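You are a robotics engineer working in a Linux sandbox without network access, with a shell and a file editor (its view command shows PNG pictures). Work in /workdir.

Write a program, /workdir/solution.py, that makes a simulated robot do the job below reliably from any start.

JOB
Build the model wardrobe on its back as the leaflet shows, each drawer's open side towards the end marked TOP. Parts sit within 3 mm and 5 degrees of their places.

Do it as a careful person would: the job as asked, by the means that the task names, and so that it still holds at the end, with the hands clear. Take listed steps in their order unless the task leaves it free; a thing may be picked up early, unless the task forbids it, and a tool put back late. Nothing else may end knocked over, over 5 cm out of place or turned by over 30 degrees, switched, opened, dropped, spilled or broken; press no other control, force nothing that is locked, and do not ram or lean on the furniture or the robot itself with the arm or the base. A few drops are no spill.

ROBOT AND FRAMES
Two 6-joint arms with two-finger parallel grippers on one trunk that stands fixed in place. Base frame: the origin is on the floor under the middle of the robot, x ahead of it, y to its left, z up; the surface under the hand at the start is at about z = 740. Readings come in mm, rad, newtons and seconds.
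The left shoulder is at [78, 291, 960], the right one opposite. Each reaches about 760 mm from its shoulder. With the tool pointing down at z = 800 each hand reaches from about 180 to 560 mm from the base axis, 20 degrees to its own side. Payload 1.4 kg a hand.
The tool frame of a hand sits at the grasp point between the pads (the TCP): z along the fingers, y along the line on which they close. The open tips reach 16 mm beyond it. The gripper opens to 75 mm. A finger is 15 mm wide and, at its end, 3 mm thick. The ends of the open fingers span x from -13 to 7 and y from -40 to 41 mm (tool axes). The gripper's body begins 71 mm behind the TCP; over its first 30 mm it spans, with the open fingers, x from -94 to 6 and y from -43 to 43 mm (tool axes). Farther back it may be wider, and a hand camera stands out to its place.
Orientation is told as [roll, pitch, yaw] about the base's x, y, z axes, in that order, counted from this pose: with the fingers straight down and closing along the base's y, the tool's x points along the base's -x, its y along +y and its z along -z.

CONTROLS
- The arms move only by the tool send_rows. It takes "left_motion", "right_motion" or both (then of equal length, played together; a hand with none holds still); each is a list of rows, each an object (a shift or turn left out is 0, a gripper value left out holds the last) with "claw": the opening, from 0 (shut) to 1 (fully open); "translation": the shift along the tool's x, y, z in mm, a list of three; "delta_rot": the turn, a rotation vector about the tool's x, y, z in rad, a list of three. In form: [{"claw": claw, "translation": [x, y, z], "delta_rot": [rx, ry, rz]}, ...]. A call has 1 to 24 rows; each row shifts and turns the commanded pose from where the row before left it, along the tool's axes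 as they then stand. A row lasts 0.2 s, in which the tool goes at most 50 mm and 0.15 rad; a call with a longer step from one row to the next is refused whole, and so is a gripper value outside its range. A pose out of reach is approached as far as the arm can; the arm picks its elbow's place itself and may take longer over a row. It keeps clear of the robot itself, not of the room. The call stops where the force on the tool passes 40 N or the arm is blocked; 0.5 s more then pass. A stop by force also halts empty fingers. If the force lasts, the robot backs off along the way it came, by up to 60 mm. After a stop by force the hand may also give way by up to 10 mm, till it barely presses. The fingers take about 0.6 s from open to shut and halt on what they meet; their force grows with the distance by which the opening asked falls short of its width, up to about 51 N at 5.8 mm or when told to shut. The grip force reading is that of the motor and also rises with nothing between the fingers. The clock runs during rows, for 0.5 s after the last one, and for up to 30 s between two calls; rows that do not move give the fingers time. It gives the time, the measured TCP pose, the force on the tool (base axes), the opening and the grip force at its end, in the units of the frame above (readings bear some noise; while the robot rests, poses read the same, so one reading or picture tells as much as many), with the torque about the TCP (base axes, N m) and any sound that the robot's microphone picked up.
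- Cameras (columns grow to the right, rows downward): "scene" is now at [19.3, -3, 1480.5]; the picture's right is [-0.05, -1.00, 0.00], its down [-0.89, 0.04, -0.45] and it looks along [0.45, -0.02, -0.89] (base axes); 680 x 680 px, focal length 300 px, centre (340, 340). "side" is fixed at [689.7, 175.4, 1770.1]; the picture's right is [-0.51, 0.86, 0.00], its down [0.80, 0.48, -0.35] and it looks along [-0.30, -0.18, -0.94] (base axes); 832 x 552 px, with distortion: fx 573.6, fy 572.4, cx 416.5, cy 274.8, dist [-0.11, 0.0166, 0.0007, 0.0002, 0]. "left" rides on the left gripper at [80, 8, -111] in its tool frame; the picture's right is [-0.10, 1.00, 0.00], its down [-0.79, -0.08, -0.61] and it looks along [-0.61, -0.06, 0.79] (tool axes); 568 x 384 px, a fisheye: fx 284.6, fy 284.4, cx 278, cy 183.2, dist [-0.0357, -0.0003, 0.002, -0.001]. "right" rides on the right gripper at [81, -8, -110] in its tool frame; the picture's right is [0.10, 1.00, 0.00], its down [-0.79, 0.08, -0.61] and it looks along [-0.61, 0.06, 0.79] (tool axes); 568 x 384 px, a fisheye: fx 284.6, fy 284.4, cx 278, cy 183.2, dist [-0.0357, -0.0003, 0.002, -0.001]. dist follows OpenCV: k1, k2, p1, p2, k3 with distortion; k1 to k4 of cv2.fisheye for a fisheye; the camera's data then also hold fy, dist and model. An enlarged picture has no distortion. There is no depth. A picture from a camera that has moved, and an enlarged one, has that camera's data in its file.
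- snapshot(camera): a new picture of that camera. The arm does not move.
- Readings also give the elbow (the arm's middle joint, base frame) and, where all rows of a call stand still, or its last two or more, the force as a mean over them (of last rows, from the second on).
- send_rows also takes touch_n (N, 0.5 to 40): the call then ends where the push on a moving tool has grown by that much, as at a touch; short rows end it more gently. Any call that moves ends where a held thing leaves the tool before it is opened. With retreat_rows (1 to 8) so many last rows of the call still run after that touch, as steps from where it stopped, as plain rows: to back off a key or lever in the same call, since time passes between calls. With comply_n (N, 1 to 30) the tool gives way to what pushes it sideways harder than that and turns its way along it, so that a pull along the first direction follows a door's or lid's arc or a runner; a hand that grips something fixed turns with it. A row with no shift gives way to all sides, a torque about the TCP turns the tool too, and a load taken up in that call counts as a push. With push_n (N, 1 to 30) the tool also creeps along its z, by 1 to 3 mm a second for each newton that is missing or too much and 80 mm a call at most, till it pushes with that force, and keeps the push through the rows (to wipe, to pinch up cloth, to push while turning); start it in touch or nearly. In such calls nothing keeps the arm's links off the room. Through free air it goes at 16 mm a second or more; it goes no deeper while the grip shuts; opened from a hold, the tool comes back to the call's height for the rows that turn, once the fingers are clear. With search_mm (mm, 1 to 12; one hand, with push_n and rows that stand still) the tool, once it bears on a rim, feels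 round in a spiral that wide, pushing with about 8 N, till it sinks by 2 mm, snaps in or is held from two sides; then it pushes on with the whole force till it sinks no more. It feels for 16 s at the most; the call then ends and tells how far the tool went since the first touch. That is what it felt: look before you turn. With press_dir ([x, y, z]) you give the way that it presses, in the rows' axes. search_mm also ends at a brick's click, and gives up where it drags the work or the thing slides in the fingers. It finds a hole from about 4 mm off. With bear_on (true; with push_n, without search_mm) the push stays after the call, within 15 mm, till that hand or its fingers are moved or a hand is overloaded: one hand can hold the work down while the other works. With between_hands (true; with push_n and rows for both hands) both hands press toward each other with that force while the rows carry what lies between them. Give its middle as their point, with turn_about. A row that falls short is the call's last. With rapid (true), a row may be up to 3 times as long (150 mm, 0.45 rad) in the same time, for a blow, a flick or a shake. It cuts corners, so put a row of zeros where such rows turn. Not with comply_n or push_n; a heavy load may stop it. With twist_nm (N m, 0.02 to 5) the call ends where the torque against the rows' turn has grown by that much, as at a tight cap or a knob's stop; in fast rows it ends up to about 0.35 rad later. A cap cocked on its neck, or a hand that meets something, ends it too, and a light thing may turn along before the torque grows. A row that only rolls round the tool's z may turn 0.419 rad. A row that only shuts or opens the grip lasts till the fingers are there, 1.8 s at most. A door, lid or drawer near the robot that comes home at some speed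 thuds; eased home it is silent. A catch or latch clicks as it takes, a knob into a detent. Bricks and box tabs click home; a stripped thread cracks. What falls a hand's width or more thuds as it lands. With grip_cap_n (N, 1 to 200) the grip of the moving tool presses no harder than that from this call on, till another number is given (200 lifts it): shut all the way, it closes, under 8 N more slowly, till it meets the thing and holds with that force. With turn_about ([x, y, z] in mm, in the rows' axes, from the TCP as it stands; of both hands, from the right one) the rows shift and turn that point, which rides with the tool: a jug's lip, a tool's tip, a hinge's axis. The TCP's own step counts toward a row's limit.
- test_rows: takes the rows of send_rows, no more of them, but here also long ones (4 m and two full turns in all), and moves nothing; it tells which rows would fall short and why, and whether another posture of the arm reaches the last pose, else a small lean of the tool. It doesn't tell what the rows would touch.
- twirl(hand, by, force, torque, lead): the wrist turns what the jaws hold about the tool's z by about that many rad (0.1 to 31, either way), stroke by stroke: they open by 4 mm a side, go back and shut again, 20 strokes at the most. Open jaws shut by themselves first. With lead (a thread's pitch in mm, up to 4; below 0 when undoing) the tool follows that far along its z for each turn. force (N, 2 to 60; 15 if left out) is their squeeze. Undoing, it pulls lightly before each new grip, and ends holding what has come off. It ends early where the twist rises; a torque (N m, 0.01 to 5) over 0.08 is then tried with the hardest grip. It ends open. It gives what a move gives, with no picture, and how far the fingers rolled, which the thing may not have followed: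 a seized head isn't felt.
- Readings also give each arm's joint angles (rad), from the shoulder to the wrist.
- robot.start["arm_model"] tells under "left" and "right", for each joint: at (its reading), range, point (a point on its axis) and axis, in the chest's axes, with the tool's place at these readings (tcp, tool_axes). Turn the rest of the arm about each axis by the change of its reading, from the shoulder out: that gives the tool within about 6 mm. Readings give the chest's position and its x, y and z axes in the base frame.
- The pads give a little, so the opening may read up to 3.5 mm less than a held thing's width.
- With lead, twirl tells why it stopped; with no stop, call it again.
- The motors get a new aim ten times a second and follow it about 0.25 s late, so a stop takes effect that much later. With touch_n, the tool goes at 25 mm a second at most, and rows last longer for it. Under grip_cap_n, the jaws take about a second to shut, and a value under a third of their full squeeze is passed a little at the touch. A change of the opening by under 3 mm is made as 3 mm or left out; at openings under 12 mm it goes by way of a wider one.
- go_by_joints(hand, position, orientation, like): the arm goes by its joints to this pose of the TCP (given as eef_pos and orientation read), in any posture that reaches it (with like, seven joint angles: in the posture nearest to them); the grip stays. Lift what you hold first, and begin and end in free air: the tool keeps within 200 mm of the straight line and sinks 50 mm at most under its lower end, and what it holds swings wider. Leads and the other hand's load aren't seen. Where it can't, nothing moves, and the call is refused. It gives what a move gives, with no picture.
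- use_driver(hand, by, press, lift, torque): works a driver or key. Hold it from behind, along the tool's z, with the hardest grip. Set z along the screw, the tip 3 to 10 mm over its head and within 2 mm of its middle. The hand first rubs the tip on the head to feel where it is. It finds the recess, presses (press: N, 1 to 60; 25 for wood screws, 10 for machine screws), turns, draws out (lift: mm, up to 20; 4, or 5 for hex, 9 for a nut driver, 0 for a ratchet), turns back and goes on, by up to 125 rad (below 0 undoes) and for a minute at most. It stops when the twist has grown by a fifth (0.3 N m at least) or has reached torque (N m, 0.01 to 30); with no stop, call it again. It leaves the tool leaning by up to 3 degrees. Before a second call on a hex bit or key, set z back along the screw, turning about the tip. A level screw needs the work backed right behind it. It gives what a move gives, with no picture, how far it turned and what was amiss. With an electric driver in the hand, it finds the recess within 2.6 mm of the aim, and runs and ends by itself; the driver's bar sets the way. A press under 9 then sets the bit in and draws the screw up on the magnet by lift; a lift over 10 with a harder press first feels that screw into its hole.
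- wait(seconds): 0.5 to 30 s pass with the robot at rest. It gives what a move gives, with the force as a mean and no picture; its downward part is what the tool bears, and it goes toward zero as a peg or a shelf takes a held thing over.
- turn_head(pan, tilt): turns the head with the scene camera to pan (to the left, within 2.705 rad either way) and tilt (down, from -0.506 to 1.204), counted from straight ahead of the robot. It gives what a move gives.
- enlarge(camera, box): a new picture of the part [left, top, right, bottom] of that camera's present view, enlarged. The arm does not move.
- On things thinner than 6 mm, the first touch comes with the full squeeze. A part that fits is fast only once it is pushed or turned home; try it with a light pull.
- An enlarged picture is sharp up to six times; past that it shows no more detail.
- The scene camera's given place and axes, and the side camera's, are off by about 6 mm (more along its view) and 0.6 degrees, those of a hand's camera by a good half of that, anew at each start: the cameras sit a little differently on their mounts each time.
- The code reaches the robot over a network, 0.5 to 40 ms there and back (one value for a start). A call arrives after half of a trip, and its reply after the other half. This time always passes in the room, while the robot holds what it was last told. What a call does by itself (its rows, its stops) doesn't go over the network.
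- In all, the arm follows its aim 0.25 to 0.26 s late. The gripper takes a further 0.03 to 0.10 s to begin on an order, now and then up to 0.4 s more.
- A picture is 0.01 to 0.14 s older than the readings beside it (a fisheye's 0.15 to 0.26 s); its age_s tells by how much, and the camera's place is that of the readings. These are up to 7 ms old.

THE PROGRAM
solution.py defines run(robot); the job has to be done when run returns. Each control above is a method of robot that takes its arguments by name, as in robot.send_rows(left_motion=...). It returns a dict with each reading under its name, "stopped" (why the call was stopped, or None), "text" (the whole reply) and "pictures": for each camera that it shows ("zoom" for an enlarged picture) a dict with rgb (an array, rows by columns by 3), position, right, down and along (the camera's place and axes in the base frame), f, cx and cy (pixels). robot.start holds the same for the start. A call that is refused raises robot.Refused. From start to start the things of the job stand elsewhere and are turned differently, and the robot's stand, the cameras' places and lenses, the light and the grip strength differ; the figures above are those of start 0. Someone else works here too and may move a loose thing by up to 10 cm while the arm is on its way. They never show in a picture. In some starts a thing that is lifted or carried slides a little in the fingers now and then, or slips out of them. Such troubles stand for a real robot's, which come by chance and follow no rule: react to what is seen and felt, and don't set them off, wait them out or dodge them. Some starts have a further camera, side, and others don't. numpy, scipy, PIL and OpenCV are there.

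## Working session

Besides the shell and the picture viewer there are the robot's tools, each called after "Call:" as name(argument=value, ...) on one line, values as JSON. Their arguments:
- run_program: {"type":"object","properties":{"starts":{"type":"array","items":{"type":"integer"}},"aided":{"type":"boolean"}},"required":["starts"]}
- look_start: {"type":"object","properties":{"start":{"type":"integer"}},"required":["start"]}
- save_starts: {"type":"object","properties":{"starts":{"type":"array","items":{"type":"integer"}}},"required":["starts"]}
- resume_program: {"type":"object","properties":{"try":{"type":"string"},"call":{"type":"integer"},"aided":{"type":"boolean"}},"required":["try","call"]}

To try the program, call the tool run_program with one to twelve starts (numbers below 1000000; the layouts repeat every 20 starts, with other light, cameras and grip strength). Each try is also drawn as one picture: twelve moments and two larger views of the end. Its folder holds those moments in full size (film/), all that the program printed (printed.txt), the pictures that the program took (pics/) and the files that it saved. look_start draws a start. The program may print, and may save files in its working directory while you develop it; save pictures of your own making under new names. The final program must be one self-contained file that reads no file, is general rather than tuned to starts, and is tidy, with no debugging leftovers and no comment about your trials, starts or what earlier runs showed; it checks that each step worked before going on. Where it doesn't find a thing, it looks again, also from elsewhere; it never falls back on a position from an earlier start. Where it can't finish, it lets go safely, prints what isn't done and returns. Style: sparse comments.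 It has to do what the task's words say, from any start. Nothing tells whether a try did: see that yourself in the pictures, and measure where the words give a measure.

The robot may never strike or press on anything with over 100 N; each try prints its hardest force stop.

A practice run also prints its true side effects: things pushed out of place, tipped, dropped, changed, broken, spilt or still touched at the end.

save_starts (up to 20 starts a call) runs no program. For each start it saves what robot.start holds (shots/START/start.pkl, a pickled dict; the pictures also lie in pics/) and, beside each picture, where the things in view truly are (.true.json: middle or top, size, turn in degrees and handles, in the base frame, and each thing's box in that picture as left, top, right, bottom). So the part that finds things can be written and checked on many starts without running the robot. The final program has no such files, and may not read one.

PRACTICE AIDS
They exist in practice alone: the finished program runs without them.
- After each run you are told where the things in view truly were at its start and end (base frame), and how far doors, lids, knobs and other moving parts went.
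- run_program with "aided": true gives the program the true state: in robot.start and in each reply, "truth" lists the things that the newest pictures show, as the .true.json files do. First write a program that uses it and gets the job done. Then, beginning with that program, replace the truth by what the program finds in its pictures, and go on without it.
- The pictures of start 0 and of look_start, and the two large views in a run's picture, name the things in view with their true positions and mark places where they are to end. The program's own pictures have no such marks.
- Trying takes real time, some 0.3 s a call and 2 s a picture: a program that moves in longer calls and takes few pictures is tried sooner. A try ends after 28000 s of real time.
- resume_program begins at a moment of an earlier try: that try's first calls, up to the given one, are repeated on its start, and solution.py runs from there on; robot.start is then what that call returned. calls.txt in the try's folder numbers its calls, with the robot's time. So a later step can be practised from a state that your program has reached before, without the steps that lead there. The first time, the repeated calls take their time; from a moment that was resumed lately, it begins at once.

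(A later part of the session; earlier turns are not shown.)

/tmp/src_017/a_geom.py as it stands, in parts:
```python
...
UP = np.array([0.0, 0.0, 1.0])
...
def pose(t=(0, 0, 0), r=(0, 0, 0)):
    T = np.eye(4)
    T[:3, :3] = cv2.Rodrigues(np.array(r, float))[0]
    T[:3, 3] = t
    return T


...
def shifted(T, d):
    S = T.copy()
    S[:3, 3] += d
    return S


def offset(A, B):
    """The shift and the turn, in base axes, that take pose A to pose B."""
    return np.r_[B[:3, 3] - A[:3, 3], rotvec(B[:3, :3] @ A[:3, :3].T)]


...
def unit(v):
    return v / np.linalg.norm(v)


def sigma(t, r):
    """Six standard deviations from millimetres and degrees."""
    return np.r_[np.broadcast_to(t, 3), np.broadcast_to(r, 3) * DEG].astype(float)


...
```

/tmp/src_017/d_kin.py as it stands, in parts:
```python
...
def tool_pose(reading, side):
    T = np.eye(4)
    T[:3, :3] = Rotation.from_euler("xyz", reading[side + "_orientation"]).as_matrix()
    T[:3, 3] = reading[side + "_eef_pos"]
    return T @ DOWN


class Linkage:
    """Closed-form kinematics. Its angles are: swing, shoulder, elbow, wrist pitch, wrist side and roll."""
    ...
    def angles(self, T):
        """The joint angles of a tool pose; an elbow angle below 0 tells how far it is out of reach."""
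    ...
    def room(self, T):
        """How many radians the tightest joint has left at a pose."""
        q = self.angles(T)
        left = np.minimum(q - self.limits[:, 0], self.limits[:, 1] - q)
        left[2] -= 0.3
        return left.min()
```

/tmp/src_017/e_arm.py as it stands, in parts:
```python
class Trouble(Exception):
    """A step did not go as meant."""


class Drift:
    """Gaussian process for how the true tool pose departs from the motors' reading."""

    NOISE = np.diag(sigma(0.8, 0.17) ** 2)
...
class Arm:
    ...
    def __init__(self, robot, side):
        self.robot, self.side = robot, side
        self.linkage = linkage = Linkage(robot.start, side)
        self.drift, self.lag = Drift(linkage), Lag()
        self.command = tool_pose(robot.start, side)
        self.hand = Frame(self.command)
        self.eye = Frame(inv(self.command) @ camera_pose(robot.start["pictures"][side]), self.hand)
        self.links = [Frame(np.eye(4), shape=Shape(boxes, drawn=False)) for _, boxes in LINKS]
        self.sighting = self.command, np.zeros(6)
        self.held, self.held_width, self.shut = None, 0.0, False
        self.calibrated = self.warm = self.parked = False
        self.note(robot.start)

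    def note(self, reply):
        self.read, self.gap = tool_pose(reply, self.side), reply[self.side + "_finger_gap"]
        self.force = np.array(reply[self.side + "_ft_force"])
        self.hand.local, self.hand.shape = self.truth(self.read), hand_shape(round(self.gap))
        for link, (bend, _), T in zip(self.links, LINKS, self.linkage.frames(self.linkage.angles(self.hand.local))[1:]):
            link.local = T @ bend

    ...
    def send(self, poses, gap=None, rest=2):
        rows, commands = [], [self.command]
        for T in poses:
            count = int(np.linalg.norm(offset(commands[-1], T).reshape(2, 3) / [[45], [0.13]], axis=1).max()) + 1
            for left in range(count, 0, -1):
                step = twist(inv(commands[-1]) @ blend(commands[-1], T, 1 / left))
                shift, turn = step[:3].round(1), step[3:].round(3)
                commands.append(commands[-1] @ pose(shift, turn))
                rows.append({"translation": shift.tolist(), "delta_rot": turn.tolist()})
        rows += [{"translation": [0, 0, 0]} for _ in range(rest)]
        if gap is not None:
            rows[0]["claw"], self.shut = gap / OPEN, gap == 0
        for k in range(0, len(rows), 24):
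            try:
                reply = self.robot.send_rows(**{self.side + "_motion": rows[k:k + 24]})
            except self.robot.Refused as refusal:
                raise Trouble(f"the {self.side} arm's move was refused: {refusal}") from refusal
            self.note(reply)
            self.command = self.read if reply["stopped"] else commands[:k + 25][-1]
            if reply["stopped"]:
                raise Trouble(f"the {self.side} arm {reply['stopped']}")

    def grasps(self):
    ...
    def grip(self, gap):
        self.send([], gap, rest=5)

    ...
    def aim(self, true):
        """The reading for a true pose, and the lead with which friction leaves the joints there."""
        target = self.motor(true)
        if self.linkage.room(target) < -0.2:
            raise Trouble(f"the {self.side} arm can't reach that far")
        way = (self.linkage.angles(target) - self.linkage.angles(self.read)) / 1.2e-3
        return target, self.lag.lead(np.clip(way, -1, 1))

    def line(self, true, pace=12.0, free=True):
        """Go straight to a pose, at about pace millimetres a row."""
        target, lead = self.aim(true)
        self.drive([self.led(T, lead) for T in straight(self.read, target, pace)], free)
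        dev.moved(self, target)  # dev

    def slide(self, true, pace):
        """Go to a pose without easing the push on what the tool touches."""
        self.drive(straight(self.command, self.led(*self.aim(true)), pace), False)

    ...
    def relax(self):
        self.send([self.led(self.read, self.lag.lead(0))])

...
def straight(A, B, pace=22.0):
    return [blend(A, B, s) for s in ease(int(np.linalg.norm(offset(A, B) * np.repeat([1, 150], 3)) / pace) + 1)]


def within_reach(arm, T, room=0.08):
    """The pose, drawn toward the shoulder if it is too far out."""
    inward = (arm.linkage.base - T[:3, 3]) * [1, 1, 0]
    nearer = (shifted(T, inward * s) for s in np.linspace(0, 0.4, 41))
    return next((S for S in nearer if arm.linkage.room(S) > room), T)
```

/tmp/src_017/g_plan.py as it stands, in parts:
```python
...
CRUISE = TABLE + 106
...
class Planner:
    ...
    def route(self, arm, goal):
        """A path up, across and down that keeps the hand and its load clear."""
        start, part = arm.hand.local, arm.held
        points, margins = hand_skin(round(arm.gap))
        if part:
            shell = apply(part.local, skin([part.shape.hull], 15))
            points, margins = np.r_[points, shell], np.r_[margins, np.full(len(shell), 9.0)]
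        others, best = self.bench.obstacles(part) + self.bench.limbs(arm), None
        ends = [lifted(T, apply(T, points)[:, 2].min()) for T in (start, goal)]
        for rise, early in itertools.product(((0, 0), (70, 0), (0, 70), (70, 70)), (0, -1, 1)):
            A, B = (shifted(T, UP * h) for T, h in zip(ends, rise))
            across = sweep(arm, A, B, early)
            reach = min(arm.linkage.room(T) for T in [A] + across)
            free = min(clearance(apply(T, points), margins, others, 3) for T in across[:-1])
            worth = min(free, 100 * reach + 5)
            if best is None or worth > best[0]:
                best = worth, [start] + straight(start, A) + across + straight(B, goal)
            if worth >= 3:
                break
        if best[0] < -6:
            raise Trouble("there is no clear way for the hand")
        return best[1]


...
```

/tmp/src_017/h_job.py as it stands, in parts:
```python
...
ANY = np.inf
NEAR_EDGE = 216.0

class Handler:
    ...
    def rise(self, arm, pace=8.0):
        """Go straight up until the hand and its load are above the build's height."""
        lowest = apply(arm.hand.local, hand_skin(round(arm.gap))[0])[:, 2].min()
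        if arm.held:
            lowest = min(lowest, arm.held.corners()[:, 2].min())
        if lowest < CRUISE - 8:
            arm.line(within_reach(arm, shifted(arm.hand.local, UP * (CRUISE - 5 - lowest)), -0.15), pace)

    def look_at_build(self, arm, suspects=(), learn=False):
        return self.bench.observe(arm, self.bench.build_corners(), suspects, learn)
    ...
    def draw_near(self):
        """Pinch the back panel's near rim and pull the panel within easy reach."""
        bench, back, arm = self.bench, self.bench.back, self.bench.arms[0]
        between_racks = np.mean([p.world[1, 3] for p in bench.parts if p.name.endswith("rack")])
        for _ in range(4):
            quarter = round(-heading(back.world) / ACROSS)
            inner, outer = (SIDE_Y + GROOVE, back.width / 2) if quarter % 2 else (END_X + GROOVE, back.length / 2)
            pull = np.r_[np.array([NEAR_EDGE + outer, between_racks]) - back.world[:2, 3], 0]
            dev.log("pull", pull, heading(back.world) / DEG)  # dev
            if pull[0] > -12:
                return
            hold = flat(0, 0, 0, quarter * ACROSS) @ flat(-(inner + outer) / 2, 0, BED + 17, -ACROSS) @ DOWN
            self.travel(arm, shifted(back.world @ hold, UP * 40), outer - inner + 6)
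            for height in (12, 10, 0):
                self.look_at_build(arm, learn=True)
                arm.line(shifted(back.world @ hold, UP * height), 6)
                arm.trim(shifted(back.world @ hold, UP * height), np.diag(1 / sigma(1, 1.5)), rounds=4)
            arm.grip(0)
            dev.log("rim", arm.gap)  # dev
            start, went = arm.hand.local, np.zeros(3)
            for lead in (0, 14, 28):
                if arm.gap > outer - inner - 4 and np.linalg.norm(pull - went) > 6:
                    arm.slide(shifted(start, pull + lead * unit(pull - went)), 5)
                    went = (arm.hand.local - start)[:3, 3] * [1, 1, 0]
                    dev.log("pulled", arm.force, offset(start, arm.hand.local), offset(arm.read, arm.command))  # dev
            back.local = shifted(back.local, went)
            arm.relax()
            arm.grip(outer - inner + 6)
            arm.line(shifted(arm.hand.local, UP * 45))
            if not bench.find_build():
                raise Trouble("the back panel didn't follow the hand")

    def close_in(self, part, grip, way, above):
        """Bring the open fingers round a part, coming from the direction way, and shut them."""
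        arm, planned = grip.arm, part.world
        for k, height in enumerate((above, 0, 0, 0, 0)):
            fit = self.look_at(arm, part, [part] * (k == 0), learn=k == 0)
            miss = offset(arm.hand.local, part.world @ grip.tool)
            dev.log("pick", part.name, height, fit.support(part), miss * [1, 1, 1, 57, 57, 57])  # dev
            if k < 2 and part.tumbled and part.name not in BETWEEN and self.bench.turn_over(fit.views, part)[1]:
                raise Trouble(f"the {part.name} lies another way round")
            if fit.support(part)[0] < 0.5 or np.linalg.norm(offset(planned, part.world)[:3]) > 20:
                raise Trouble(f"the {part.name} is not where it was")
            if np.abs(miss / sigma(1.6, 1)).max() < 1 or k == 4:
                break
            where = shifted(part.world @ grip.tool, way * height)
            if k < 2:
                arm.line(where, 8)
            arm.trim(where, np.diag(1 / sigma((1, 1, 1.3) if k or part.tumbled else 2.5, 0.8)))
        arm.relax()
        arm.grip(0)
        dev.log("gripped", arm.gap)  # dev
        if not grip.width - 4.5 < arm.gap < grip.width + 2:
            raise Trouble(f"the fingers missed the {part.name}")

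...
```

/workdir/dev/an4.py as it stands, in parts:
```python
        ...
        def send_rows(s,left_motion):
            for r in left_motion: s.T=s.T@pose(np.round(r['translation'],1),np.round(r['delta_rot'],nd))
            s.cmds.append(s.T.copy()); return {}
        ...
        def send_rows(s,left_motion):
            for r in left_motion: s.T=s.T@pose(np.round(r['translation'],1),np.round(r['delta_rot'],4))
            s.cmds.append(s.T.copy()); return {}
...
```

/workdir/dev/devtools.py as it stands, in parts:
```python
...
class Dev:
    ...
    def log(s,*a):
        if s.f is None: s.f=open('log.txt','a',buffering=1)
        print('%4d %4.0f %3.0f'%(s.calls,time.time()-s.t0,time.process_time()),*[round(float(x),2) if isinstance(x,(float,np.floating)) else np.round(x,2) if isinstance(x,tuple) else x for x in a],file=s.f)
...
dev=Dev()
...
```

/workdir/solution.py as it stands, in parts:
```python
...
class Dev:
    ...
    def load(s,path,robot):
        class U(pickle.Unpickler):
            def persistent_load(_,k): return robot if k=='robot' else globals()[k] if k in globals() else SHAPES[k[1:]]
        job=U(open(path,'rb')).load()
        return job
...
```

```bash
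cd /workdir; grep -v "improve\|discover" runs/017_start3/log.txt | cut -c1-190 | sed -n 1,60p
```

```text
   0    0   1 CHECKPOINT [0 0]
  10   45  24 facing 1 0.79
  10   49  28 facing 1 0.45
  13   63  29 mount left [ 0.96 73.  ] [-4.07 -0.29  3.12  0.   -0.    0.  ]
  15   65  29    obs top 0.92/791 own 0.98/811  dh [ 8.1  7.2 -0.5  1.3  0.3 -2.7]  motor [0. 0. 0. 0. 0. 0.]
  18   69  29    obs top 0.90/699 own 0.96/532  dh [ 0.9  1.  -0.6  0.1  0.   0. ]  motor [0. 0. 0. 0. 0. 0.]
  21   74  30    obs top 0.93/831 own 0.97/550  dh [-2.5 -0.9 -0.5  0.4  0.3 -0.5]  motor [0. 0. 0. 0. 0. 0.]
  21   74  30 pull [-91.54   9.43   0.  ] 4.61
  26   80  30    obs top 0.84/322 own 0.98/305  dh [ 2.1  0.1 -1.   0.  -0.1  0.1]  motor [0. 0. 0. 0. 0. 0.]
  29   84  31    obs top 0.83/350 own 1.00/209  dh [ 0.7 -0.7 -1.3 -0.3  0.   0. ]  motor [-0.3  0.8 -0.9  0.2  0.2  0.1]
  34   87  31    obs top 0.86/363 own 1.00/212  dh [-0.2 -0.1 -0.5 -0.  -0.  -0.1]  motor [-0.2  0.1  0.3  0.1  0.1  0.1]
  40   91  31 rim 12.3
  41   94  31 pulled [ 5.8 -1.   1.8] [-70.51   1.53   1.66  -0.03  -0.07  -0.01] [-22.59   5.61   1.82   0.02   0.07   0.01]
  42   95  31 pulled [ 3.3 -1.8  0.2] [-79.99   3.02   2.    -0.04  -0.07  -0.01] [-26.88  10.88   1.74   0.03   0.07   0.01]
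  43   96  31 pulled [ 3.9 -0.2  0.2] [-80.09   3.02   2.01  -0.04  -0.07  -0.01] [-38.1   19.58   1.24   0.03   0.07   0.01]
  47  100  31 pull [-16.93   8.56   0.  ] 4.5
  50  102  31    obs top 0.92/410 own 0.97/310  dh [ 0.7  1.   1.5  0.6  0.  -0. ]  motor [ 16.2 -11.2  -2.1  -0.    0.3   0. ]
  57  107  32    obs top 0.90/415 own 0.97/197  dh [ 0.7 -0.8 -0.7 -0.3 -0.  -0. ]  motor [ 6.7 -4.7  5.7  4.4  2.2 -1.1]
  64  112  32    obs top 0.91/441 own 0.99/198  dh [ 0.1 -0.4 -0.2 -0.  -0.1  0.1]  motor [ 0.9  3.6 -1.   5.   2.5 -1.1]
  70  116  32 rim 0.0
  74  119  32 pull [-16.87   8.55   0.  ] 4.49
  77  123  32    obs top 0.92/402 own 0.99/309  dh [-0.7  1.6  1.1  0.4  0.2 -0.2]  motor [ 11.3 -10.1  -5.1  -0.3  -0.1  -0.3]
  84  128  33    obs top 0.89/416 own 0.98/199  dh [ 0.7 -1.1 -0.8 -0.3 -0.   0.1]  motor [ 5.1 -3.3  4.3  4.9  2.4 -0.8]
  91  134  33    obs top 0.89/416 own 0.96/188  dh [ 0.1 -0.1 -0.2  0.1 -0.1 -0.1]  motor [ 6.1 -4.6  4.2  4.4  2.1 -0.4]
  92  134  33 STOPPED stopped in row 4 (left hand): the force on the tool passed its limit at 40 N (the readings are from after the stop); the commanded pose is now the measured one
  92  134  33 TROUBLE the left arm stopped in row 4 (left hand): the force on the tool passed its limit at 40 N (the readings are from after the stop); the commanded pose is now the measured
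  92  135  33 CHECKPOINT [0 1]
  98  142  33 CHECKPOINT [0 0]
 100  143  33 pull [-16.83   8.77   0.  ] 4.51
 104  148  34    obs top 0.93/408 own 0.97/307  dh [-1.3  1.1  0.1  0.3  0.1 -0. ]  motor [-3.6  1.7 -4.3  0.2 -0.  -0.6]
 111  152  34    obs top 0.91/504 own 0.98/223  dh [-0.3  0.4 -0.1  0.2 -0.  -0. ]  motor [-0.9  0.1 -0.8  0.2  0.  -0.1]
 116  156  34    obs top 0.91/505 own 0.97/228  dh [-0.6 -1.7 -0.3 -0.4 -0.1 -0.3]  motor [-0.1  0.3  0.  -0.   0.2  0.1]
 118  158  34 rim 12.4
 119  159  34 pulled [ 3.  -1.  -0.8] [-5.9   0.48  1.08 -0.03 -0.03 -0.01] [-11.77   6.11   2.46   0.02   0.03   0.01]
 120  160  34 pulled [ 3.2 -2.8  0.1] [-13.16   3.9    1.21  -0.04  -0.03  -0.02] [-16.3   10.92   2.04   0.03   0.03   0.02]
 121  161  34 pulled [ 3.  -1.2 -0.7] [-13.96   4.3    1.43  -0.04  -0.03  -0.02] [-20.84  24.51   1.29   0.03   0.03   0.02]
 125  164  35 pull [-7.57  7.39  0.  ] 3.87
 128  169  35 built
 129  170  35 CHECKPOINT [0 0]
 129  170  35 PLAN hanging side left 1.68 [-2.55  0.   56.87] [ 0.17  0.   -0.98] [0. 1. 0.]
 133  175  36    obs top 0.95/982 own 0.91/851  dh [ 0.1  1.4  1.8 -0.3  0.1  0.1]  motor [  7.4 -15.1  -0.7   0.1   0.2  -0.2]
 133  175  36 pick hanging side 35.03 [  1. 257.] [ -6.59  11.31 -67.45   0.64  -0.17   0.26]
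 143  182  36    obs top 0.96/921 own 0.89/910  dh [-1.  -1.8 -0.4 -0.1  0.1 -0.2]  motor [ 1.2 -6.  -1.7  1.8  3.2  0.8]
 143  182  36 pick hanging side 0 [  1. 301.] [ -0.52   7.43 -33.37  -1.75  -3.1   -0.71]
 153  190  36    obs top 0.97/924 own 0.89/792  dh [ 1.1  0.1  0.5  0.2 -0.2  0.1]  motor [ 4.3 -3.7  1.6  2.3  5.2  1. ]
 153  190  36 pick hanging side 0 [  0.98 251.  ] [-5.86  2.44 -2.72 -2.49 -4.93 -1.25]
 162  195  37    obs top 0.97/933 own 0.89/800  dh [-0.3 -0.2 -0.  -0.1  0.  -0.1]  motor [ 4.4 -4.1  1.   3.2  7.9  0.6]
 162  195  37 pick hanging side 0 [  0.98 245.  ] [-5.01  3.81 -2.   -3.06 -7.73 -0.75]
 171  201  37    obs top 0.97/963 own 0.90/830  dh [-0.3  0.9 -0.6  0.   0.2  0. ]  motor [ 9.4 -7.   6.3  2.9  7.3  0.3]
 171  201  37 pick hanging side 0 [  0.96 268.  ] [-10.07   5.69  -6.6   -2.89  -7.26  -0.5 ]
 173  203  37 gripped 8.2
 177  208  38    obs top 0.92/643 own 0.94/649 held 0.90/240 dh [ 3.4 -0.2  5.2 -1.  -1.8 -0.1] [-6.2  1.2  0.8  1.   1.1 -0.4] motor [ 21.  -11.8 -10.   -1.   -2.8  -0.1]
 177  208  38 lifted [  0.9 240. ] [28.85  0.29 12.44 -0.91 -4.95  0.52]
 177  209  38 TROUBLE there is no clear way for the hand
 177  209  38 CHECKPOINT [0 1]
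 181  215  39 TROUBLE there is no clear way for the hand
 181  215  39 CHECKPOINT [0 1]
 185  221  41 TROUBLE there is no clear way for the hand
 185  221  41 CHECKPOINT [0 1]
 189  227  42 TROUBLE there is no clear way for the hand
```

```bash
cd /workdir; sed -n 37,42p runs/017_start9/calls.txt | cut -c1-600; ls runs/017_start9 | grep -v "^st\|^o0\|^ck\|^i0"; grep -v "improve\|discover\|facing" runs/017_start4/log.txt | cut -c1-190 | sed -n 1,60p
```

```text
37 76.5 s send_rows
38 78.7 s send_rows
39 79.6 s send_rows
40 80.4 s send_rows
41 81.7 s send_rows
42 83.4 s send_rows
calls.txt
film
film.png
log.txt
pics
printed.txt
solution.py
   0    0   1 CHECKPOINT [0 0]
  13   57  27 mount left [ 0.95 76.  ] [0.31 0.57 1.48 0.   0.   0.  ]
  15   59  27    obs top 0.95/895 own 0.97/797  dh [ 8.   1.4  0.2  1.1 -0.6  0.1]  motor [0. 0. 0. 0. 0. 0.]
  18   63  28    obs top 0.93/784 own 0.95/529  dh [ 0.   0.3 -0.9  0.2 -0.   0.1]  motor [0. 0. 0. 0. 0. 0.]
  21   68  28    obs top 0.95/878 own 0.97/578  dh [-1.6 -0.8 -0.7  0.3  0.1 -0.4]  motor [0. 0. 0. 0. 0. 0.]
  21   68  28 pull [-79.96  10.86   0.  ] 2.49
  26   74  29    obs top 0.82/355 own 0.98/320  dh [ 1.   1.8 -1.  -0.1 -0.1  0.2]  motor [0. 0. 0. 0. 0. 0.]
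  31   78  29    obs top 0.81/436 own 1.00/241  dh [ 0.1  0.2 -0.7  0.1  0.  -0. ]  motor [-0.5 -0.1  0.1 -0.1  0.1  0.2]
  34   81  29    obs top 0.80/435 own 1.00/236  dh [-0.  -0.5  0.3 -0.1 -0.  -0. ]  motor [ 0.8  0.3 -0.7  0.1 -0.2  0.1]
  36   83  29 rim 12.6
  37   86  29 pulled [ 4.2 -2.3  0.2] [-61.9    2.84   1.76  -0.03  -0.05  -0.  ] [-17.6    3.13   2.41   0.01   0.05   0.01]
  38   87  29 pulled [ 3.8 -0.9 -0.3] [-74.59   5.94   1.96  -0.04  -0.05  -0.01] [-19.11   8.28   2.35   0.03   0.05   0.01]
  39   88  29 pulled [ 4.5 -1.6  0.1] [-74.69   5.94   1.96  -0.04  -0.05  -0.01] [-26.73  21.32   1.85   0.03   0.05   0.01]
  43   92  29 pull [-9.02  9.38  0.  ] 1.92
  46   96  30 built
  47   97  30 CHECKPOINT [0 0]
  47   97  30 PLAN hanging side left 1.73 [-2.55  0.   56.87] [ 0.17  0.   -0.98] [0. 1. 0.]
  51  103  31    obs top 0.94/891 own 0.88/881  dh [ 0.3  0.9  1.1 -0.3  0.1  0.2]  motor [  8.  -15.7   0.4  -0.1   0.1  -0. ]
  51  103  31 pick hanging side 35.03 [  0.99 268.  ] [ -5.53  10.71 -67.85   0.75  -0.53  -0.22]
  61  109  31    obs top 0.94/842 own 0.88/911  dh [-0.9 -2.2 -0.   0.1  0.  -0.3]  motor [ 1.8 -8.5  0.2  1.5  2.9  0.1]
  61  109  31 pick hanging side 0 [  0.99 276.  ] [ -1.27  10.46 -35.16  -1.5   -2.73   0.21]
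  71  116  31    obs top 0.96/889 own 0.90/815  dh [ 0.8 -0.3  2.8 -0.1 -0.4  0.1]  motor [ 13.3 -13.8  26.4   0.6  -0.2  -0.3]
  71  116  31 pick hanging side 0 [  0.99 243.  ] [-14.28  15.96 -29.2   -2.08   0.55   0.21]
  80  123  32    obs top 0.96/874 own 0.90/854  dh [-0.3 -0.6  0.4 -0.1  0.1 -0. ]  motor [ 15.4 -11.   28.5   0.2   1.6   0.5]
  80  123  32 pick hanging side 0 [  0.99 254.  ] [-15.16  14.73 -29.62  -2.87  -1.59  -0.47]
  89  130  33    obs top 0.93/762 own 0.79/647  dh [ 0.4 -0.3 -2.2  0.2 -0.1 -0.1]  motor [ -5.7  -0.4 -24.8   4.3  10.9   0.8]
  89  130  33 pick hanging side 0 [  1. 241.] [  6.02  -5.35  27.85  -0.22 -10.74  -1.32]
  91  132  33 gripped 8.6
  95  138  34    obs top 0.95/793 own 0.89/823 held 0.99/249 dh [ 1.3  0.3 -0.7 -0.1  0.   0. ] [-0.8 -0.  -1.1 -0.4 -0.1 -0.5] motor [ 9.  -6.5 -7.8  0.2  0.4 -0. ]
  95  138  34 lifted [  0.99 249.  ] [  4.49   0.36 -28.45   0.39 -10.6    0.44]
  98  143  34    obs top 0.95/900 own 0.95/724 held 1.00/202 dh [ 1.   0.7  0.6 -0.  -0.1  0.4] [ 0.1  0.1 -2.3  0.2 -0.4  0.3] motor [ 9.  -6.5 -7.8  0.2  0.4 -0. ]
  98  143  34 hover [ 18.43 -14.66  23.23  17.9  -12.29  39.26]
 108  152  35    obs top 0.95/896 own 0.92/646 held 0.96/185 dh [ 1.4 -0.3 -0.7 -0.1 -0.1 -0. ] [ 0.3 -0.1 -1.4  0.  -0.6 -0.1] motor [ 13.8 -11.8   4.3   2.1   0.9  -0.2]
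 108  152  35 line up [ 2.5  3.  10. ] [ 16.8  -10.89   5.46  16.72 -12.91  11.69] [0. 0. 0. 0.] [-1.1  1.  -1.7]
 117  159  35    obs top 0.95/889 own 0.93/575 held 0.97/177 dh [-0.4 -1.   0.2  0.  -0.1 -0. ] [ 0.1  0.  -0.3  0.1 -0.   0. ] motor [10.1 -7.8  0.5  3.7  2.8 -0.1]
 117  159  35 line up [ 2.5  3.  10. ] [10.17 -6.8   8.95 10.13 -7.74  4.68] [0. 0. 0. 0.] [-0.5 -0.3 -1.3]
 126  166  36    obs top 0.95/895 own 0.93/655 held 0.95/159 dh [-0.4  0.6 -0.1  0.2  0.   0. ] [-0.2  0.1  0.4  0.   0.1  0.1] motor [ 21.4 -15.3  10.4   3.1   1.1  -0.3]
 126  166  36 line up [ 2.5  3.  10. ] [ 21.67 -13.29  16.07  21.66 -14.83  18.19] [0. 0. 0. 0.] [-1.6  1.3 -1. ]
 135  174  36    obs top 0.95/963 own 0.94/679 held 0.98/199 dh [ 0.8 -0.2 -0.1 -0.2 -0.   0. ] [ 0.1 -0.   0.2 -0.  -0.1  0. ] motor [ 25.8 -18.1  13.1   4.    2.1  -0.4]
 135  174  36 line up [ 2.5  3.  10. ] [ 26.98 -16.61  19.98  26.97 -18.96  18.94] [0. 0. 0. 0.] [-1.1  0.3 -0.9]
 138  180  36    obs top 0.96/894 own 0.92/603 held 0.96/199 dh [-2.4 -0.5  0.   0.1  0.3 -0.3] [-0.  -0.1 -0.3 -0.   0.1 -0.1] motor [  9.1 -11.6   2.5  -0.3   0.4  -0.1]
 138  180  36 work in [ 2.5 -4.5  6. ] [0. 0.] [  8.18 -11.59  -0.74   8.08 -13.91   6.18] [0. 0. 0. 0.] [ 1.  -1.5  0.7]
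 141  185  37    obs top 0.95/893 own 0.91/606 held 0.97/204 dh [-0.3 -0.5  0.1 -0.1  0.  -0. ] [ 0. -0. -0. -0. -0. -0.] motor [  9.1 -11.6   2.5  -0.3   0.4  -0.1]
 141  185  37 work in [ 2.5 -4.5  6. ] [1.8 0. ] [  8.12 -11.41  -0.79   8.   -13.59   6.87] [0. 0. 0. 0.] [ 1.3 -1.2 -0.7]
 144  188  37    obs top 0.95/899 own 0.90/593 held 0.97/206 dh [ 0.  -0.1 -0.1 -0.   0.1  0.1] [ 0.  -0.  -0.1 -0.   0.   0. ] motor [  9.1 -11.6   2.5  -0.3   0.4  -0.1]
 144  188  37 work in [ 2.5 -4.5  6. ] [2.7 0. ] [  8.11 -11.33  -0.85   8.   -13.17   6.51] [0. 0. 0. 0.] [ 0.8 -1.2 -0.3]
 147  191  38    obs top 0.95/897 own 0.91/606 held 0.98/207 dh [-0.   0.  -0.1  0.   0.  -0.1] [ 0.  0.  0.  0. -0.  0.] motor [  9.1 -11.6   2.5  -0.3   0.4  -0.1]
 147  191  38 work in [ 2.5 -4.5  6. ] [3.6 0. ] [  8.09 -11.24  -0.88   7.96 -13.02   7.02] [0. 0. 0. 0.] [ 0.6 -1.6  0.1]
 157  200  38    obs top 0.96/904 own 0.89/585 held 0.91/174 dh [ 2.9  1.5 -0.1 -0.1 -0.3  0.3] [ 0.   0.1  0.3  0.1 -0.   0.1] motor [ 14.1 -10.4   8.7   2.7   1.4  -0.1]
 157  200  38 line up [ 2.5  3.  10. ] [18.1  -8.6  14.01 18.09 -7.98 16.83] [0. 0. 0. 0.] [-1.3  0.4 -1. ]
 166  207  38    obs top 0.95/910 own 0.91/567 held 0.97/194 dh [ 0.3 -0.3  0.   0.  -0.1  0. ] [-0.1 -0.  -0.8 -0.   0.1 -0.1] motor [ 9.8 -8.5  3.4  4.6  3.2  0.1]
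 166  207  38 line up [ 2.5  3.  10. ] [10.23 -6.9  12.32 10.15 -7.07  5.91] [0. 0. 0. 0.] [ 0.2  0.4 -0.5]
 175  215  39    obs top 0.94/942 own 0.93/693 held 0.99/181 dh [-0.7 -0.5 -0.   0.  -0.1 -0.2] [-0.   0.1  0.7  0.1 -0.   0.1] motor [ 28.5 -19.9  13.2   2.7   0.5  -0.2]
 175  215  39 line up [ 2.5  3.  10. ] [ 28.66 -19.13  17.54  28.59 -21.38  22.99] [0. 0. 0. 0.] [-1.   0.1 -1. ]
 184  223  39    obs top 0.94/1001 own 0.95/761 held 0.98/240 dh [-0.2  0.2 -0.1  0.1  0.   0.1] [-0.1 -0.1 -0.  -0.   0.1 -0.1] motor [ 35.7 -24.9  19.1   3.2   0.4  -0.3]
 184  223  39 line up [ 2.5  3.  10. ] [ 36.17 -23.99  22.73  36.11 -26.01  27.72] [0. 0. 0. 0.] [ 0.2  0.5 -2.1]
 188  230  40    obs top 0.95/891 own 0.90/607 held 0.97/200 dh [-1.6 -1.   0.1 -0.   0.3 -0.4] [-0.   0.   0.1 -0.  -0.1 -0.1] motor [  9.3 -11.4   3.   -0.4   0.2   0.1]
 188  230  40 work in [ 2.5 -4.5  6. ] [0. 0.] [  9.34 -12.42  -0.73   9.18 -13.72   8.2 ] [0. 0. 0. 0.] [ 0.9 -1.4  0.7]
 191  235  40    obs top 0.96/892 own 0.90/608 held 0.95/197 dh [-0.1 -0.3  0.1 -0.2  0.   0.1] [-0.  -0.   0.1 -0.   0.   0. ] motor [  9.3 -11.4   3.   -0.4   0.2   0.1]
 191  235  40 work in [ 2.5 -4.5  6. ] [1.8 0. ] [  9.11 -12.35  -0.4    8.96 -13.19   8.16] [0. 0. 0. 0.] [-0.1 -1.2  0.8]
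```

View /workdir/runs/017_start9/film.png

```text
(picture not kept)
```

```bash
cd /workdir; cat > dev/exp6.py <<'E'
def run(robot):
    np.set_printoptions(suppress=True, precision=3, linewidth=220)
    class N: 
        def __getattr__(s,k): return lambda *a,**kw: None
    import pickle
    st=pickle.load(open('/workdir/shots/9/start.pkl','rb'))
    L=Linkage(st,'left'); print(L.limits.T, L.base, L.wrist)
    T=tool_pose(robot.start,'left'); print(T[:3,3],L.angles(T))
    d=T[:3,:3].T@[-30,0,0]
    rows=[{'translation':d.round(1).tolist()}]*6
    r=robot.test_rows(left_motion=rows); print({k:v for k,v in r.items() if k not in('pictures',)})
    r=robot.send_rows(left_motion=[{'translation':(d/3).round(1).tolist()}]*18+[{'translation':[0,0,0]}]*2); print(r['text'], r['stopped'], list(r))
    T=tool_pose(r,'left'); print(T[:3,3],L.angles(T))
    r=robot.send_rows(left_motion=[{'translation':[0,0,0],'claw':0.3}]*4+[{'translation':[0,0,-20]}]*4+[{'translation':[0,0,0]}]*2); print(r['text'])
    p=np.array(r['left_eef_pos'])+[30,0,0]
    r=robot.go_by_joints(hand='left',position=p.tolist(),orientation=r['left_orientation']); print(p, r['text'])
E
cat src/a_geom.py src/d_kin.py dev/exp6.py > solution.py
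```

```text
(no output)
```

Call:
resume_program(try="017_start9", call=36)

```text
start 9: the program ran to its end; ended at 78 s after 4 calls; force stops 0; side effects: none; picture: runs/018_start9/film.png
truly, at the start (base frame, mm): grooved back panel middle [490.0, -23.0, 747.0], turned 174.0 degrees; hanging bay side middle [463.0, 145.0, 782.0], turned -90.0 degrees; drawer bay side middle [463.0, -225.0, 782.0], turned -90.0 degrees; model floor board middle [463.0, 185.0, 782.0], turned -90.0 degrees; model roof board middle [463.0, 225.0, 782.0], turned -90.0 degrees; model divider middle [463.0, -185.0, 782.0], turned -90.0 degrees; model clothes rail middle [465.0, 414.0, 762.0], turned -90.0 degrees; long model shelf middle [387.0, 265.0, 774.0], turned -90.0 degrees; long model shelf middle [539.0, 265.0, 774.0], turned -90.0 degrees; short model shelf middle [390.0, -265.0, 774.0], turned -90.0 degrees; short model shelf middle [536.0, -265.0, 774.0], turned -90.0 degrees; short model shelf middle [390.0, -305.0, 774.0], turned -90.0 degrees; short model shelf middle [536.0, -305.0, 774.0], turned -90.0 degrees; model drawer insert middle [272.0, -358.0, 776.0], turned -99.0 degrees; model drawer insert middle [492.0, -402.0, 776.0], turned -77.0 degrees; model drawer insert middle [628.0, -310.0, 776.0], turned -109.0 degrees
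truly, at the end (base frame, mm): grooved back panel middle [365.0, -22.0, 747.0], turned 173.0 degrees; hanging bay side middle [463.0, 145.0, 782.0], turned -90.0 degrees; drawer bay side middle [463.0, -225.0, 782.0], turned -90.0 degrees; model floor board middle [463.0, 185.0, 782.0], turned -90.0 degrees; model roof board middle [463.0, 225.0, 782.0], turned -90.0 degrees; model divider middle [463.0, -185.0, 782.0], turned -90.0 degrees; model clothes rail middle [465.0, 414.0, 762.0], turned -90.0 degrees; long model shelf middle [387.0, 265.0, 774.0], turned -90.0 degrees; long model shelf middle [539.0, 265.0, 774.0], turned -90.0 degrees; short model shelf middle [390.0, -265.0, 774.0], turned -90.0 degrees; short model shelf middle [536.0, -265.0, 774.0], turned -90.0 degrees; short model shelf middle [390.0, -305.0, 774.0], turned -90.0 degrees; short model shelf middle [536.0, -305.0, 774.0], turned -90.0 degrees; model drawer insert middle [272.0, -358.0, 776.0], turned -99.0 degrees; model drawer insert middle [492.0, -402.0, 776.0], turned -77.0 degrees; model drawer insert middle [628.0, -310.0, 776.0], turned -109.0 degrees
les: [-0.838, 0.295, 0.0, 1.4, 1.438, 1.576, -0.834]
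right_elbow: [125.0, -372.1, 1212.9]
left joints allow a turn about the tool's z of: [0.0, -2.793]
chest position: [0.2, -0.1, 960.0]
chest axes: [[1.0, 0.0, -0.0001], [0.0, 1.0, 0.0], [0.0001, 0.0, 1.0]]
head pan, tilt: [0.0, 1.082] None ['stopped', 'text', 'time', 'left_eef_pos', 'left_orientation', 'left_ft_force', 'left_ft_torque', 'left_finger_gap', 'left_gripper_force', 'left_joint angles', 'left_elbow', 'left hand out of reach, approached as far as the arm can', 'right_eef_pos', 'right_orientation', 'right_ft_force', 'right_ft_torque', 'right_finger_gap', 'right_gripper_force', 'right_joint angles', 'right_elbow', "left joints allow a turn about the tool's z of", 'chest position', 'chest axes', 'head pan, tilt', 'pictures']
[245.8 -22.8 768.2] [-1.146 -0.867  1.519 -0.719  0.073 -0.579]
time: 77.7
left_eef_pos: [223.3, -13.0, 834.6]
left_orientation: [0.019, 0.005, -1.735]
left_ft_force: [0.2, -0.6, -0.4]
left_mean force: [0.01, -0.01, -0.36]
left_ft_torque: [-0.03, -0.02, -0.02]
left_finger_gap: 22.4
left_gripper_force: 0.0
left_joint angles: [1.166, 0.56, 0.0, 1.696, 0.878, 1.59, -0.569]
left_elbow: [123.1, 151.9, 1183.9]
right_eef_pos: [249.4, -560.2, 1001.4]
right_orientation: [-0.011, -0.001, -0.004]
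right_ft_force: [-0.1, 0.0, -0.8]
right_mean force: [0.05, 0.33, -0.17]
right_ft_torque: [0.02, -0.03, -0.03]
right_finger_gap: 75.1
right_gripper_force: 0.1
right_joint angles: [-0.838, 0.295, 0.0, 1.4, 1.438, 1.576, -0.834]
right_elbow: [125.0, -372.1, 1212.9]
left joints allow a turn about the tool's z of: [1.396, -2.793]
chest position: [0.1, -0.1, 960.0]
chest axes: [[1.0, 0.0, 0.0], [0.0, 1.0, 0.0], [0.0, 0.0, 1.0]]
head pan, tilt: [0.0, 1.082]
[253.3 -13.  834.6] time: 78.5
left_eef_pos: [252.1, -14.7, 838.0]
left_orientation: [0.031, -0.009, -1.733]
left_ft_force: [-0.3, 1.2, 0.4]
left_ft_torque: [-0.01, 0.01, 0.03]
left_finger_gap: 22.4
left_gripper_force: 0.0
left_joint angles: [1.101, 0.585, 0.0, 1.641, 0.89, 1.592, -0.63]
left_elbow: [134.9, 152.0, 1180.0]
right_eef_pos: [249.4, -560.2, 1001.4]
right_orientation: [-0.011, -0.001, -0.004]
right_ft_force: [-0.1, 0.6, -1.2]
right_ft_torque: [-0.01, 0.03, -0.03]
right_finger_gap: 75.1
right_gripper_force: 0.1
right_joint angles: [-0.838, 0.295, 0.0, 1.4, 1.438, 1.576, -0.834]
right_elbow: [125.0, -372.1, 1212.9]
chest position: [0.1, -0.1, 960.0]
chest axes: [[1.0, 0.0, 0.0], [0.0, 1.0, 0.0], [0.0, 0.0, 1.0]]
head pan, tilt: [0.0, 1.082]
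```

```bash
cd /workdir; head -c 3000 runs/018_start9/printed.txt
```

```text
[[-3.02  -3.107  0.    -2.867 -1.536 -2.059]
 [ 2.583  0.489  2.814  0.205  1.536  2.06 ]] [ 60.1 299.9 960. ] [ -44.027   -0.012 -166.299]
[373.2 -20.7 768. ] [-0.872 -0.61   1.027 -0.453  0.001 -0.856]
{'stopped': None, 'text': "left hand would fall short: row 6 (row 6: the arm would meet the robot's body; short by 29.0 mm and 0.0 rad; no clear posture reaches the last pose from here; it does with the tool turned by [0.087, 0.524, 0.0] rad about the base axes)", 'left hand would fall short': "row 6 (row 6: the arm would meet the robot's body; short by 29.0 mm and 0.0 rad; no clear posture reaches the last pose from here; it does with the tool turned by [0.087, 0.524, 0.0] rad about the base axes)"}
time: 75.0
left_eef_pos: [245.8, -22.8, 768.2]
left_orientation: [0.098, -0.016, -1.723]
left_ft_force: [5.6, -1.5, 2.5]
left_ft_torque: [0.0, 0.11, 0.15]
left_finger_gap: 6.5
left_gripper_force: 51.9
left_joint angles: [1.147, 0.705, 0.0, 1.758, 0.613, 1.644, -0.579]
left_elbow: [139.1, 125.9, 1161.0]
left hand out of reach, approached as far as the arm can: row 16 (row 16: the arm would meet the robot's body; short by 10.0 mm and 0.0 rad)
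right_eef_pos: [249.4, -560.1, 1001.4]
right_orientation: [-0.011, -0.001, -0.004]
right_ft_force: [-1.4, 1.0, -0.3]
right_ft_torque: [-0.05, 0.0, 0.0]
right_finger_gap: 75.1
right_gripper_force: 0.1
right_joint angles: [-0.838, 0.295, 0.0, 1.4, 1.438, 1.576, -0.834]
right_elbow: [125.0, -372.1, 1212.9]
left joints allow a turn about the tool's z of: [0.0, -2.793]
chest position: [0.2, -0.1, 960.0]
chest axes: [[1.0, 0.0, -0.0001], [0.0, 1.0, 0.0], [0.0001, 0.0, 1.0]]
head pan, tilt: [0.0, 1.082] None ['stopped', 'text', 'time', 'left_eef_pos', 'left_orientation', 'left_ft_force', 'left_ft_torque', 'left_finger_gap', 'left_gripper_force', 'left_joint angles', 'left_elbow', 'left hand out of reach, approached as far as the arm can', 'right_eef_pos', 'right_orientation', 'right_ft_force', 'right_ft_torque', 'right_finger_gap', 'right_gripper_force', 'right_joint angles', 'right_elbow', "left joints allow a turn about the tool's z of", 'chest position', 'chest axes', 'head pan, tilt', 'pictures']
[245.8 -22.8 768.2] [-1.146 -0.867  1.519 -0.719  0.073 -0.579]
time: 77.7
left_eef_pos: [223.3, -13.0, 834.6]
left_orientation: [0.019, 0.005, -1.735]
left_ft_force: [0.2, -0.6, -0.4]
left_mean force: [0.01, -0.01, -0.36]
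left_ft_torque: [-0.03, -0.02, -0.02]
left_finger_gap: 22.4
left_gripper_force: 0.0
left_joint angles: [1.166, 0.56, 0.0, 1.696, 0.878, 1.59, -0.569]
left_elbow: [123.1, 151.9, 1183.9]
right_eef_pos: [249.4, -560.2, 1001.4]
right_orientation: [-0.011, -0.001, -0.004]
right_ft_force: [-0.1, 0.0, -0.8]
right_mean force: [0.05, 0.33, -0.17]
right_ft_torque: [0.02, -0.03, -0.03]
right_finger_gap: 75.1
right_gripper_force: 0.1
right_joint angles: [-0.838, 0.295, 0.0, 1.4, 1.438, 1.576, -0.834]
right_elbow: [125.0, -372.1, 1212.9]
left joints allow a turn about the tool's z of: [1.396, -2.793]
chest position: [0
```

```bash
cd /workdir; grep -h STOPPED runs/*/log.txt | cut -c15-260 | sed 's/row [0-9]*//' | sort | uniq -c | sort -rn | head; python3 - <<'E'
s=open('src/e_arm.py').read()
s=s.replace('''    """A step did not go as meant."""
''','''    """A step did not go as meant."""


class OutOfReach(Trouble):
    """An arm fell short of a pose."""
''')
s=s.replace("self.calibrated = self.warm = self.parked = False","self.calibrated = self.warm = self.parked = self.adrift = False")
s=s.replace('''            self.command = self.read if reply["stopped"] else commands[:k + 25][-1]
            if reply["stopped"]:
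                raise Trouble(f"the {self.side} arm {reply['stopped']}")
''','''            short = "out of reach" in reply["text"]
            self.command = self.read if reply["stopped"] or short else commands[:k + 25][-1]
            self.adrift |= short
            if reply["stopped"]:
                raise Trouble(f"the {self.side} arm {reply['stopped']}")
            if short:
                self.anchor(reply)
                raise OutOfReach(f"the {self.side} arm fell short")
        if self.adrift:
            self.anchor(reply)

    def anchor(self, reply):
        """A row that falls short leaves the commanded pose unknown: command the present one."""
        position, orientation, joints = (list(reply[self.side + key]) for key in ("_eef_pos", "_orientation", "_joint angles"))
        with contextlib.suppress(self.robot.Refused):
            after = self.robot.go_by_joints(hand=self.side, position=position, orientation=orientation, like=joints)
            self.command, self.adrift = self.read, False
            self.note(after)
        dev.log("ANCHOR", self.adrift, offset(self.command, self.read), [l for l in reply["text"].splitlines() if "reach" in l])  # dev
''')
s=s.replace('''            raise Trouble(f"the {self.side} arm can't reach that far")''','''            raise OutOfReach(f"the {self.side} arm can't reach that far")''')
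open('src/e_arm.py','w').write(s)

s=open('src/g_plan.py').read()
s=s.replace("best = worth, [start] + straight(start, A) + across + straight(B, goal)","best = worth, free, [start] + straight(start, A) + across + straight(B, goal)")
s=s.replace('''        if best[0] < -6:
            raise Trouble("there is no clear way for the hand")
        return best[1]''','''        if best[1] < -6:
            raise Trouble("there is no clear way for the hand")
        return best[2]''')
s=s.replace("reach = min(arm.linkage.room(T) for T in [A] + across)","reach = min(arm.linkage.room(T) for T in [A] + across) - min(arm.linkage.room(start), 0)")
open('src/g_plan.py','w').write(s)

s=open('src/h_job.py').read()
s=s.replace("NEAR_EDGE = 216.0","NEAR_EDGE = 226.0").replace("if pull[0] > -12:","if pull[0] > -20:")
s=s.replace('''        if lowest < CRUISE - 8:
            arm.line(within_reach(arm, shifted(arm.hand.local, UP * (CRUISE - 5 - lowest)), -0.15), pace)
''','''        if lowest < CRUISE - 8:
            with contextlib.suppress(OutOfReach):
                arm.line(within_reach(arm, shifted(arm.hand.local, UP * (CRUISE - 5 - lowest)), -0.15), pace)
''')
old=s[s.index("            start, went = arm.hand.local, np.zeros(3)"):s.index("            arm.relax()\n            arm.grip(outer - inner + 6)")]
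new='''            start = arm.hand.local
            with contextlib.suppress(OutOfReach):
                for lead in (0, 14, 28):
                    left = pull - (arm.hand.local - start)[:3, 3] * [1, 1, 0]
                    if arm.gap > outer - inner - 4 and np.linalg.norm(left) > 8:
                        arm.slide(shifted(start, pull + lead * unit(left)), 5)
                        dev.log("pulled", arm.force, offset(start, arm.hand.local), offset(arm.read, arm.command))  # dev
            back.local = shifted(back.local, (arm.hand.local - start)[:3, 3] * [1, 1, 0])
'''
s=s.replace(old,new)
s=s.replace('''            if np.abs(miss / sigma(1.6, 1)).max() < 1 or k == 4:
                break
''','''            if np.abs(miss / sigma(1.6, 1)).max() < (3 if k == 4 else 1):
                break
            if k == 4:
                raise Trouble(f"the fingers don't get round the {part.name}")
''')
open('src/h_job.py','w').write(s)
E
grep -n "def within_reach" -A6 src/e_arm.py; dev/build.sh dev/devtools.py; echo '{"upto":2,"limit":1200}' > dev/cfg.json
```

```text
      1 STOPPED stopped in  (left hand): the held thing left the tool; the commanded pose is now the measured one
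      1 STOPPED stopped in  (left hand): the force on the tool passed its limit at 40 N (the readings are from after the stop); the commanded pose is now the measured one
255:def within_reach(arm, T, room=0.08):
256-    """The pose, drawn toward the shoulder if it is too far out."""
257-    inward = (arm.linkage.base - T[:3, 3]) * [1, 1, 0]
258-    nearer = (shifted(T, inward * s) for s in np.linspace(0, 0.4, 41))
259-    return next((S for S in nearer if arm.linkage.room(S) > room), T)
2419 solution.py
```

Call:
run_program(starts=[9])

```text
start 9: the program ran to its end; ended at 306 s after 240 calls; force stops 0; side effects: none; picture: runs/019_start9/film.png
truly, at the start (base frame, mm): grooved back panel middle [490.0, -23.0, 747.0], turned 174.0 degrees; hanging bay side middle [463.0, 145.0, 782.0], turned -90.0 degrees; drawer bay side middle [463.0, -225.0, 782.0], turned -90.0 degrees; model floor board middle [463.0, 185.0, 782.0], turned -90.0 degrees; model roof board middle [463.0, 225.0, 782.0], turned -90.0 degrees; model divider middle [463.0, -185.0, 782.0], turned -90.0 degrees; model clothes rail middle [465.0, 414.0, 762.0], turned -90.0 degrees; long model shelf middle [387.0, 265.0, 774.0], turned -90.0 degrees; long model shelf middle [539.0, 265.0, 774.0], turned -90.0 degrees; short model shelf middle [390.0, -265.0, 774.0], turned -90.0 degrees; short model shelf middle [536.0, -265.0, 774.0], turned -90.0 degrees; short model shelf middle [390.0, -305.0, 774.0], turned -90.0 degrees; short model shelf middle [536.0, -305.0, 774.0], turned -90.0 degrees; model drawer insert middle [272.0, -358.0, 776.0], turned -99.0 degrees; model drawer insert middle [492.0, -402.0, 776.0], turned -77.0 degrees; model drawer insert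 middle [628.0, -310.0, 776.0], turned -109.0 degrees
truly, at the end (base frame, mm): grooved back panel middle [362.0, -22.0, 747.0], turned 174.0 degrees; hanging bay side middle [469.0, -34.0, 782.0], turned 174.0 degrees; drawer bay side middle [255.0, -10.0, 782.0], turned 174.0 degrees; model floor board middle [463.0, 185.0, 782.0], turned -90.0 degrees; model roof board middle [463.0, 225.0, 782.0], turned -90.0 degrees; model divider middle [463.0, -185.0, 782.0], turned -90.0 degrees; model clothes rail middle [465.0, 414.0, 762.0], turned -90.0 degrees; long model shelf middle [387.0, 265.0, 774.0], turned -90.0 degrees; long model shelf middle [539.0, 265.0, 774.0], turned -90.0 degrees; short model shelf middle [390.0, -265.0, 774.0], turned -90.0 degrees; short model shelf middle [536.0, -265.0, 774.0], turned -90.0 degrees; short model shelf middle [390.0, -305.0, 774.0], turned -90.0 degrees; short model shelf middle [536.0, -305.0, 774.0], turned -90.0 degrees; model drawer insert middle [272.0, -358.0, 776.0], turned -99.0 degrees; model drawer insert middle [492.0, -402.0, 776.0], turned -77.0 degrees; model drawer insert middle [628.0, -310.0, 776.0], turned -109.0 degrees
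Not done: roof, floor, divider, rail, long shelf, long shelf, short shelf, short shelf, short shelf, short shelf, drawer, drawer, drawer, door, door.
```

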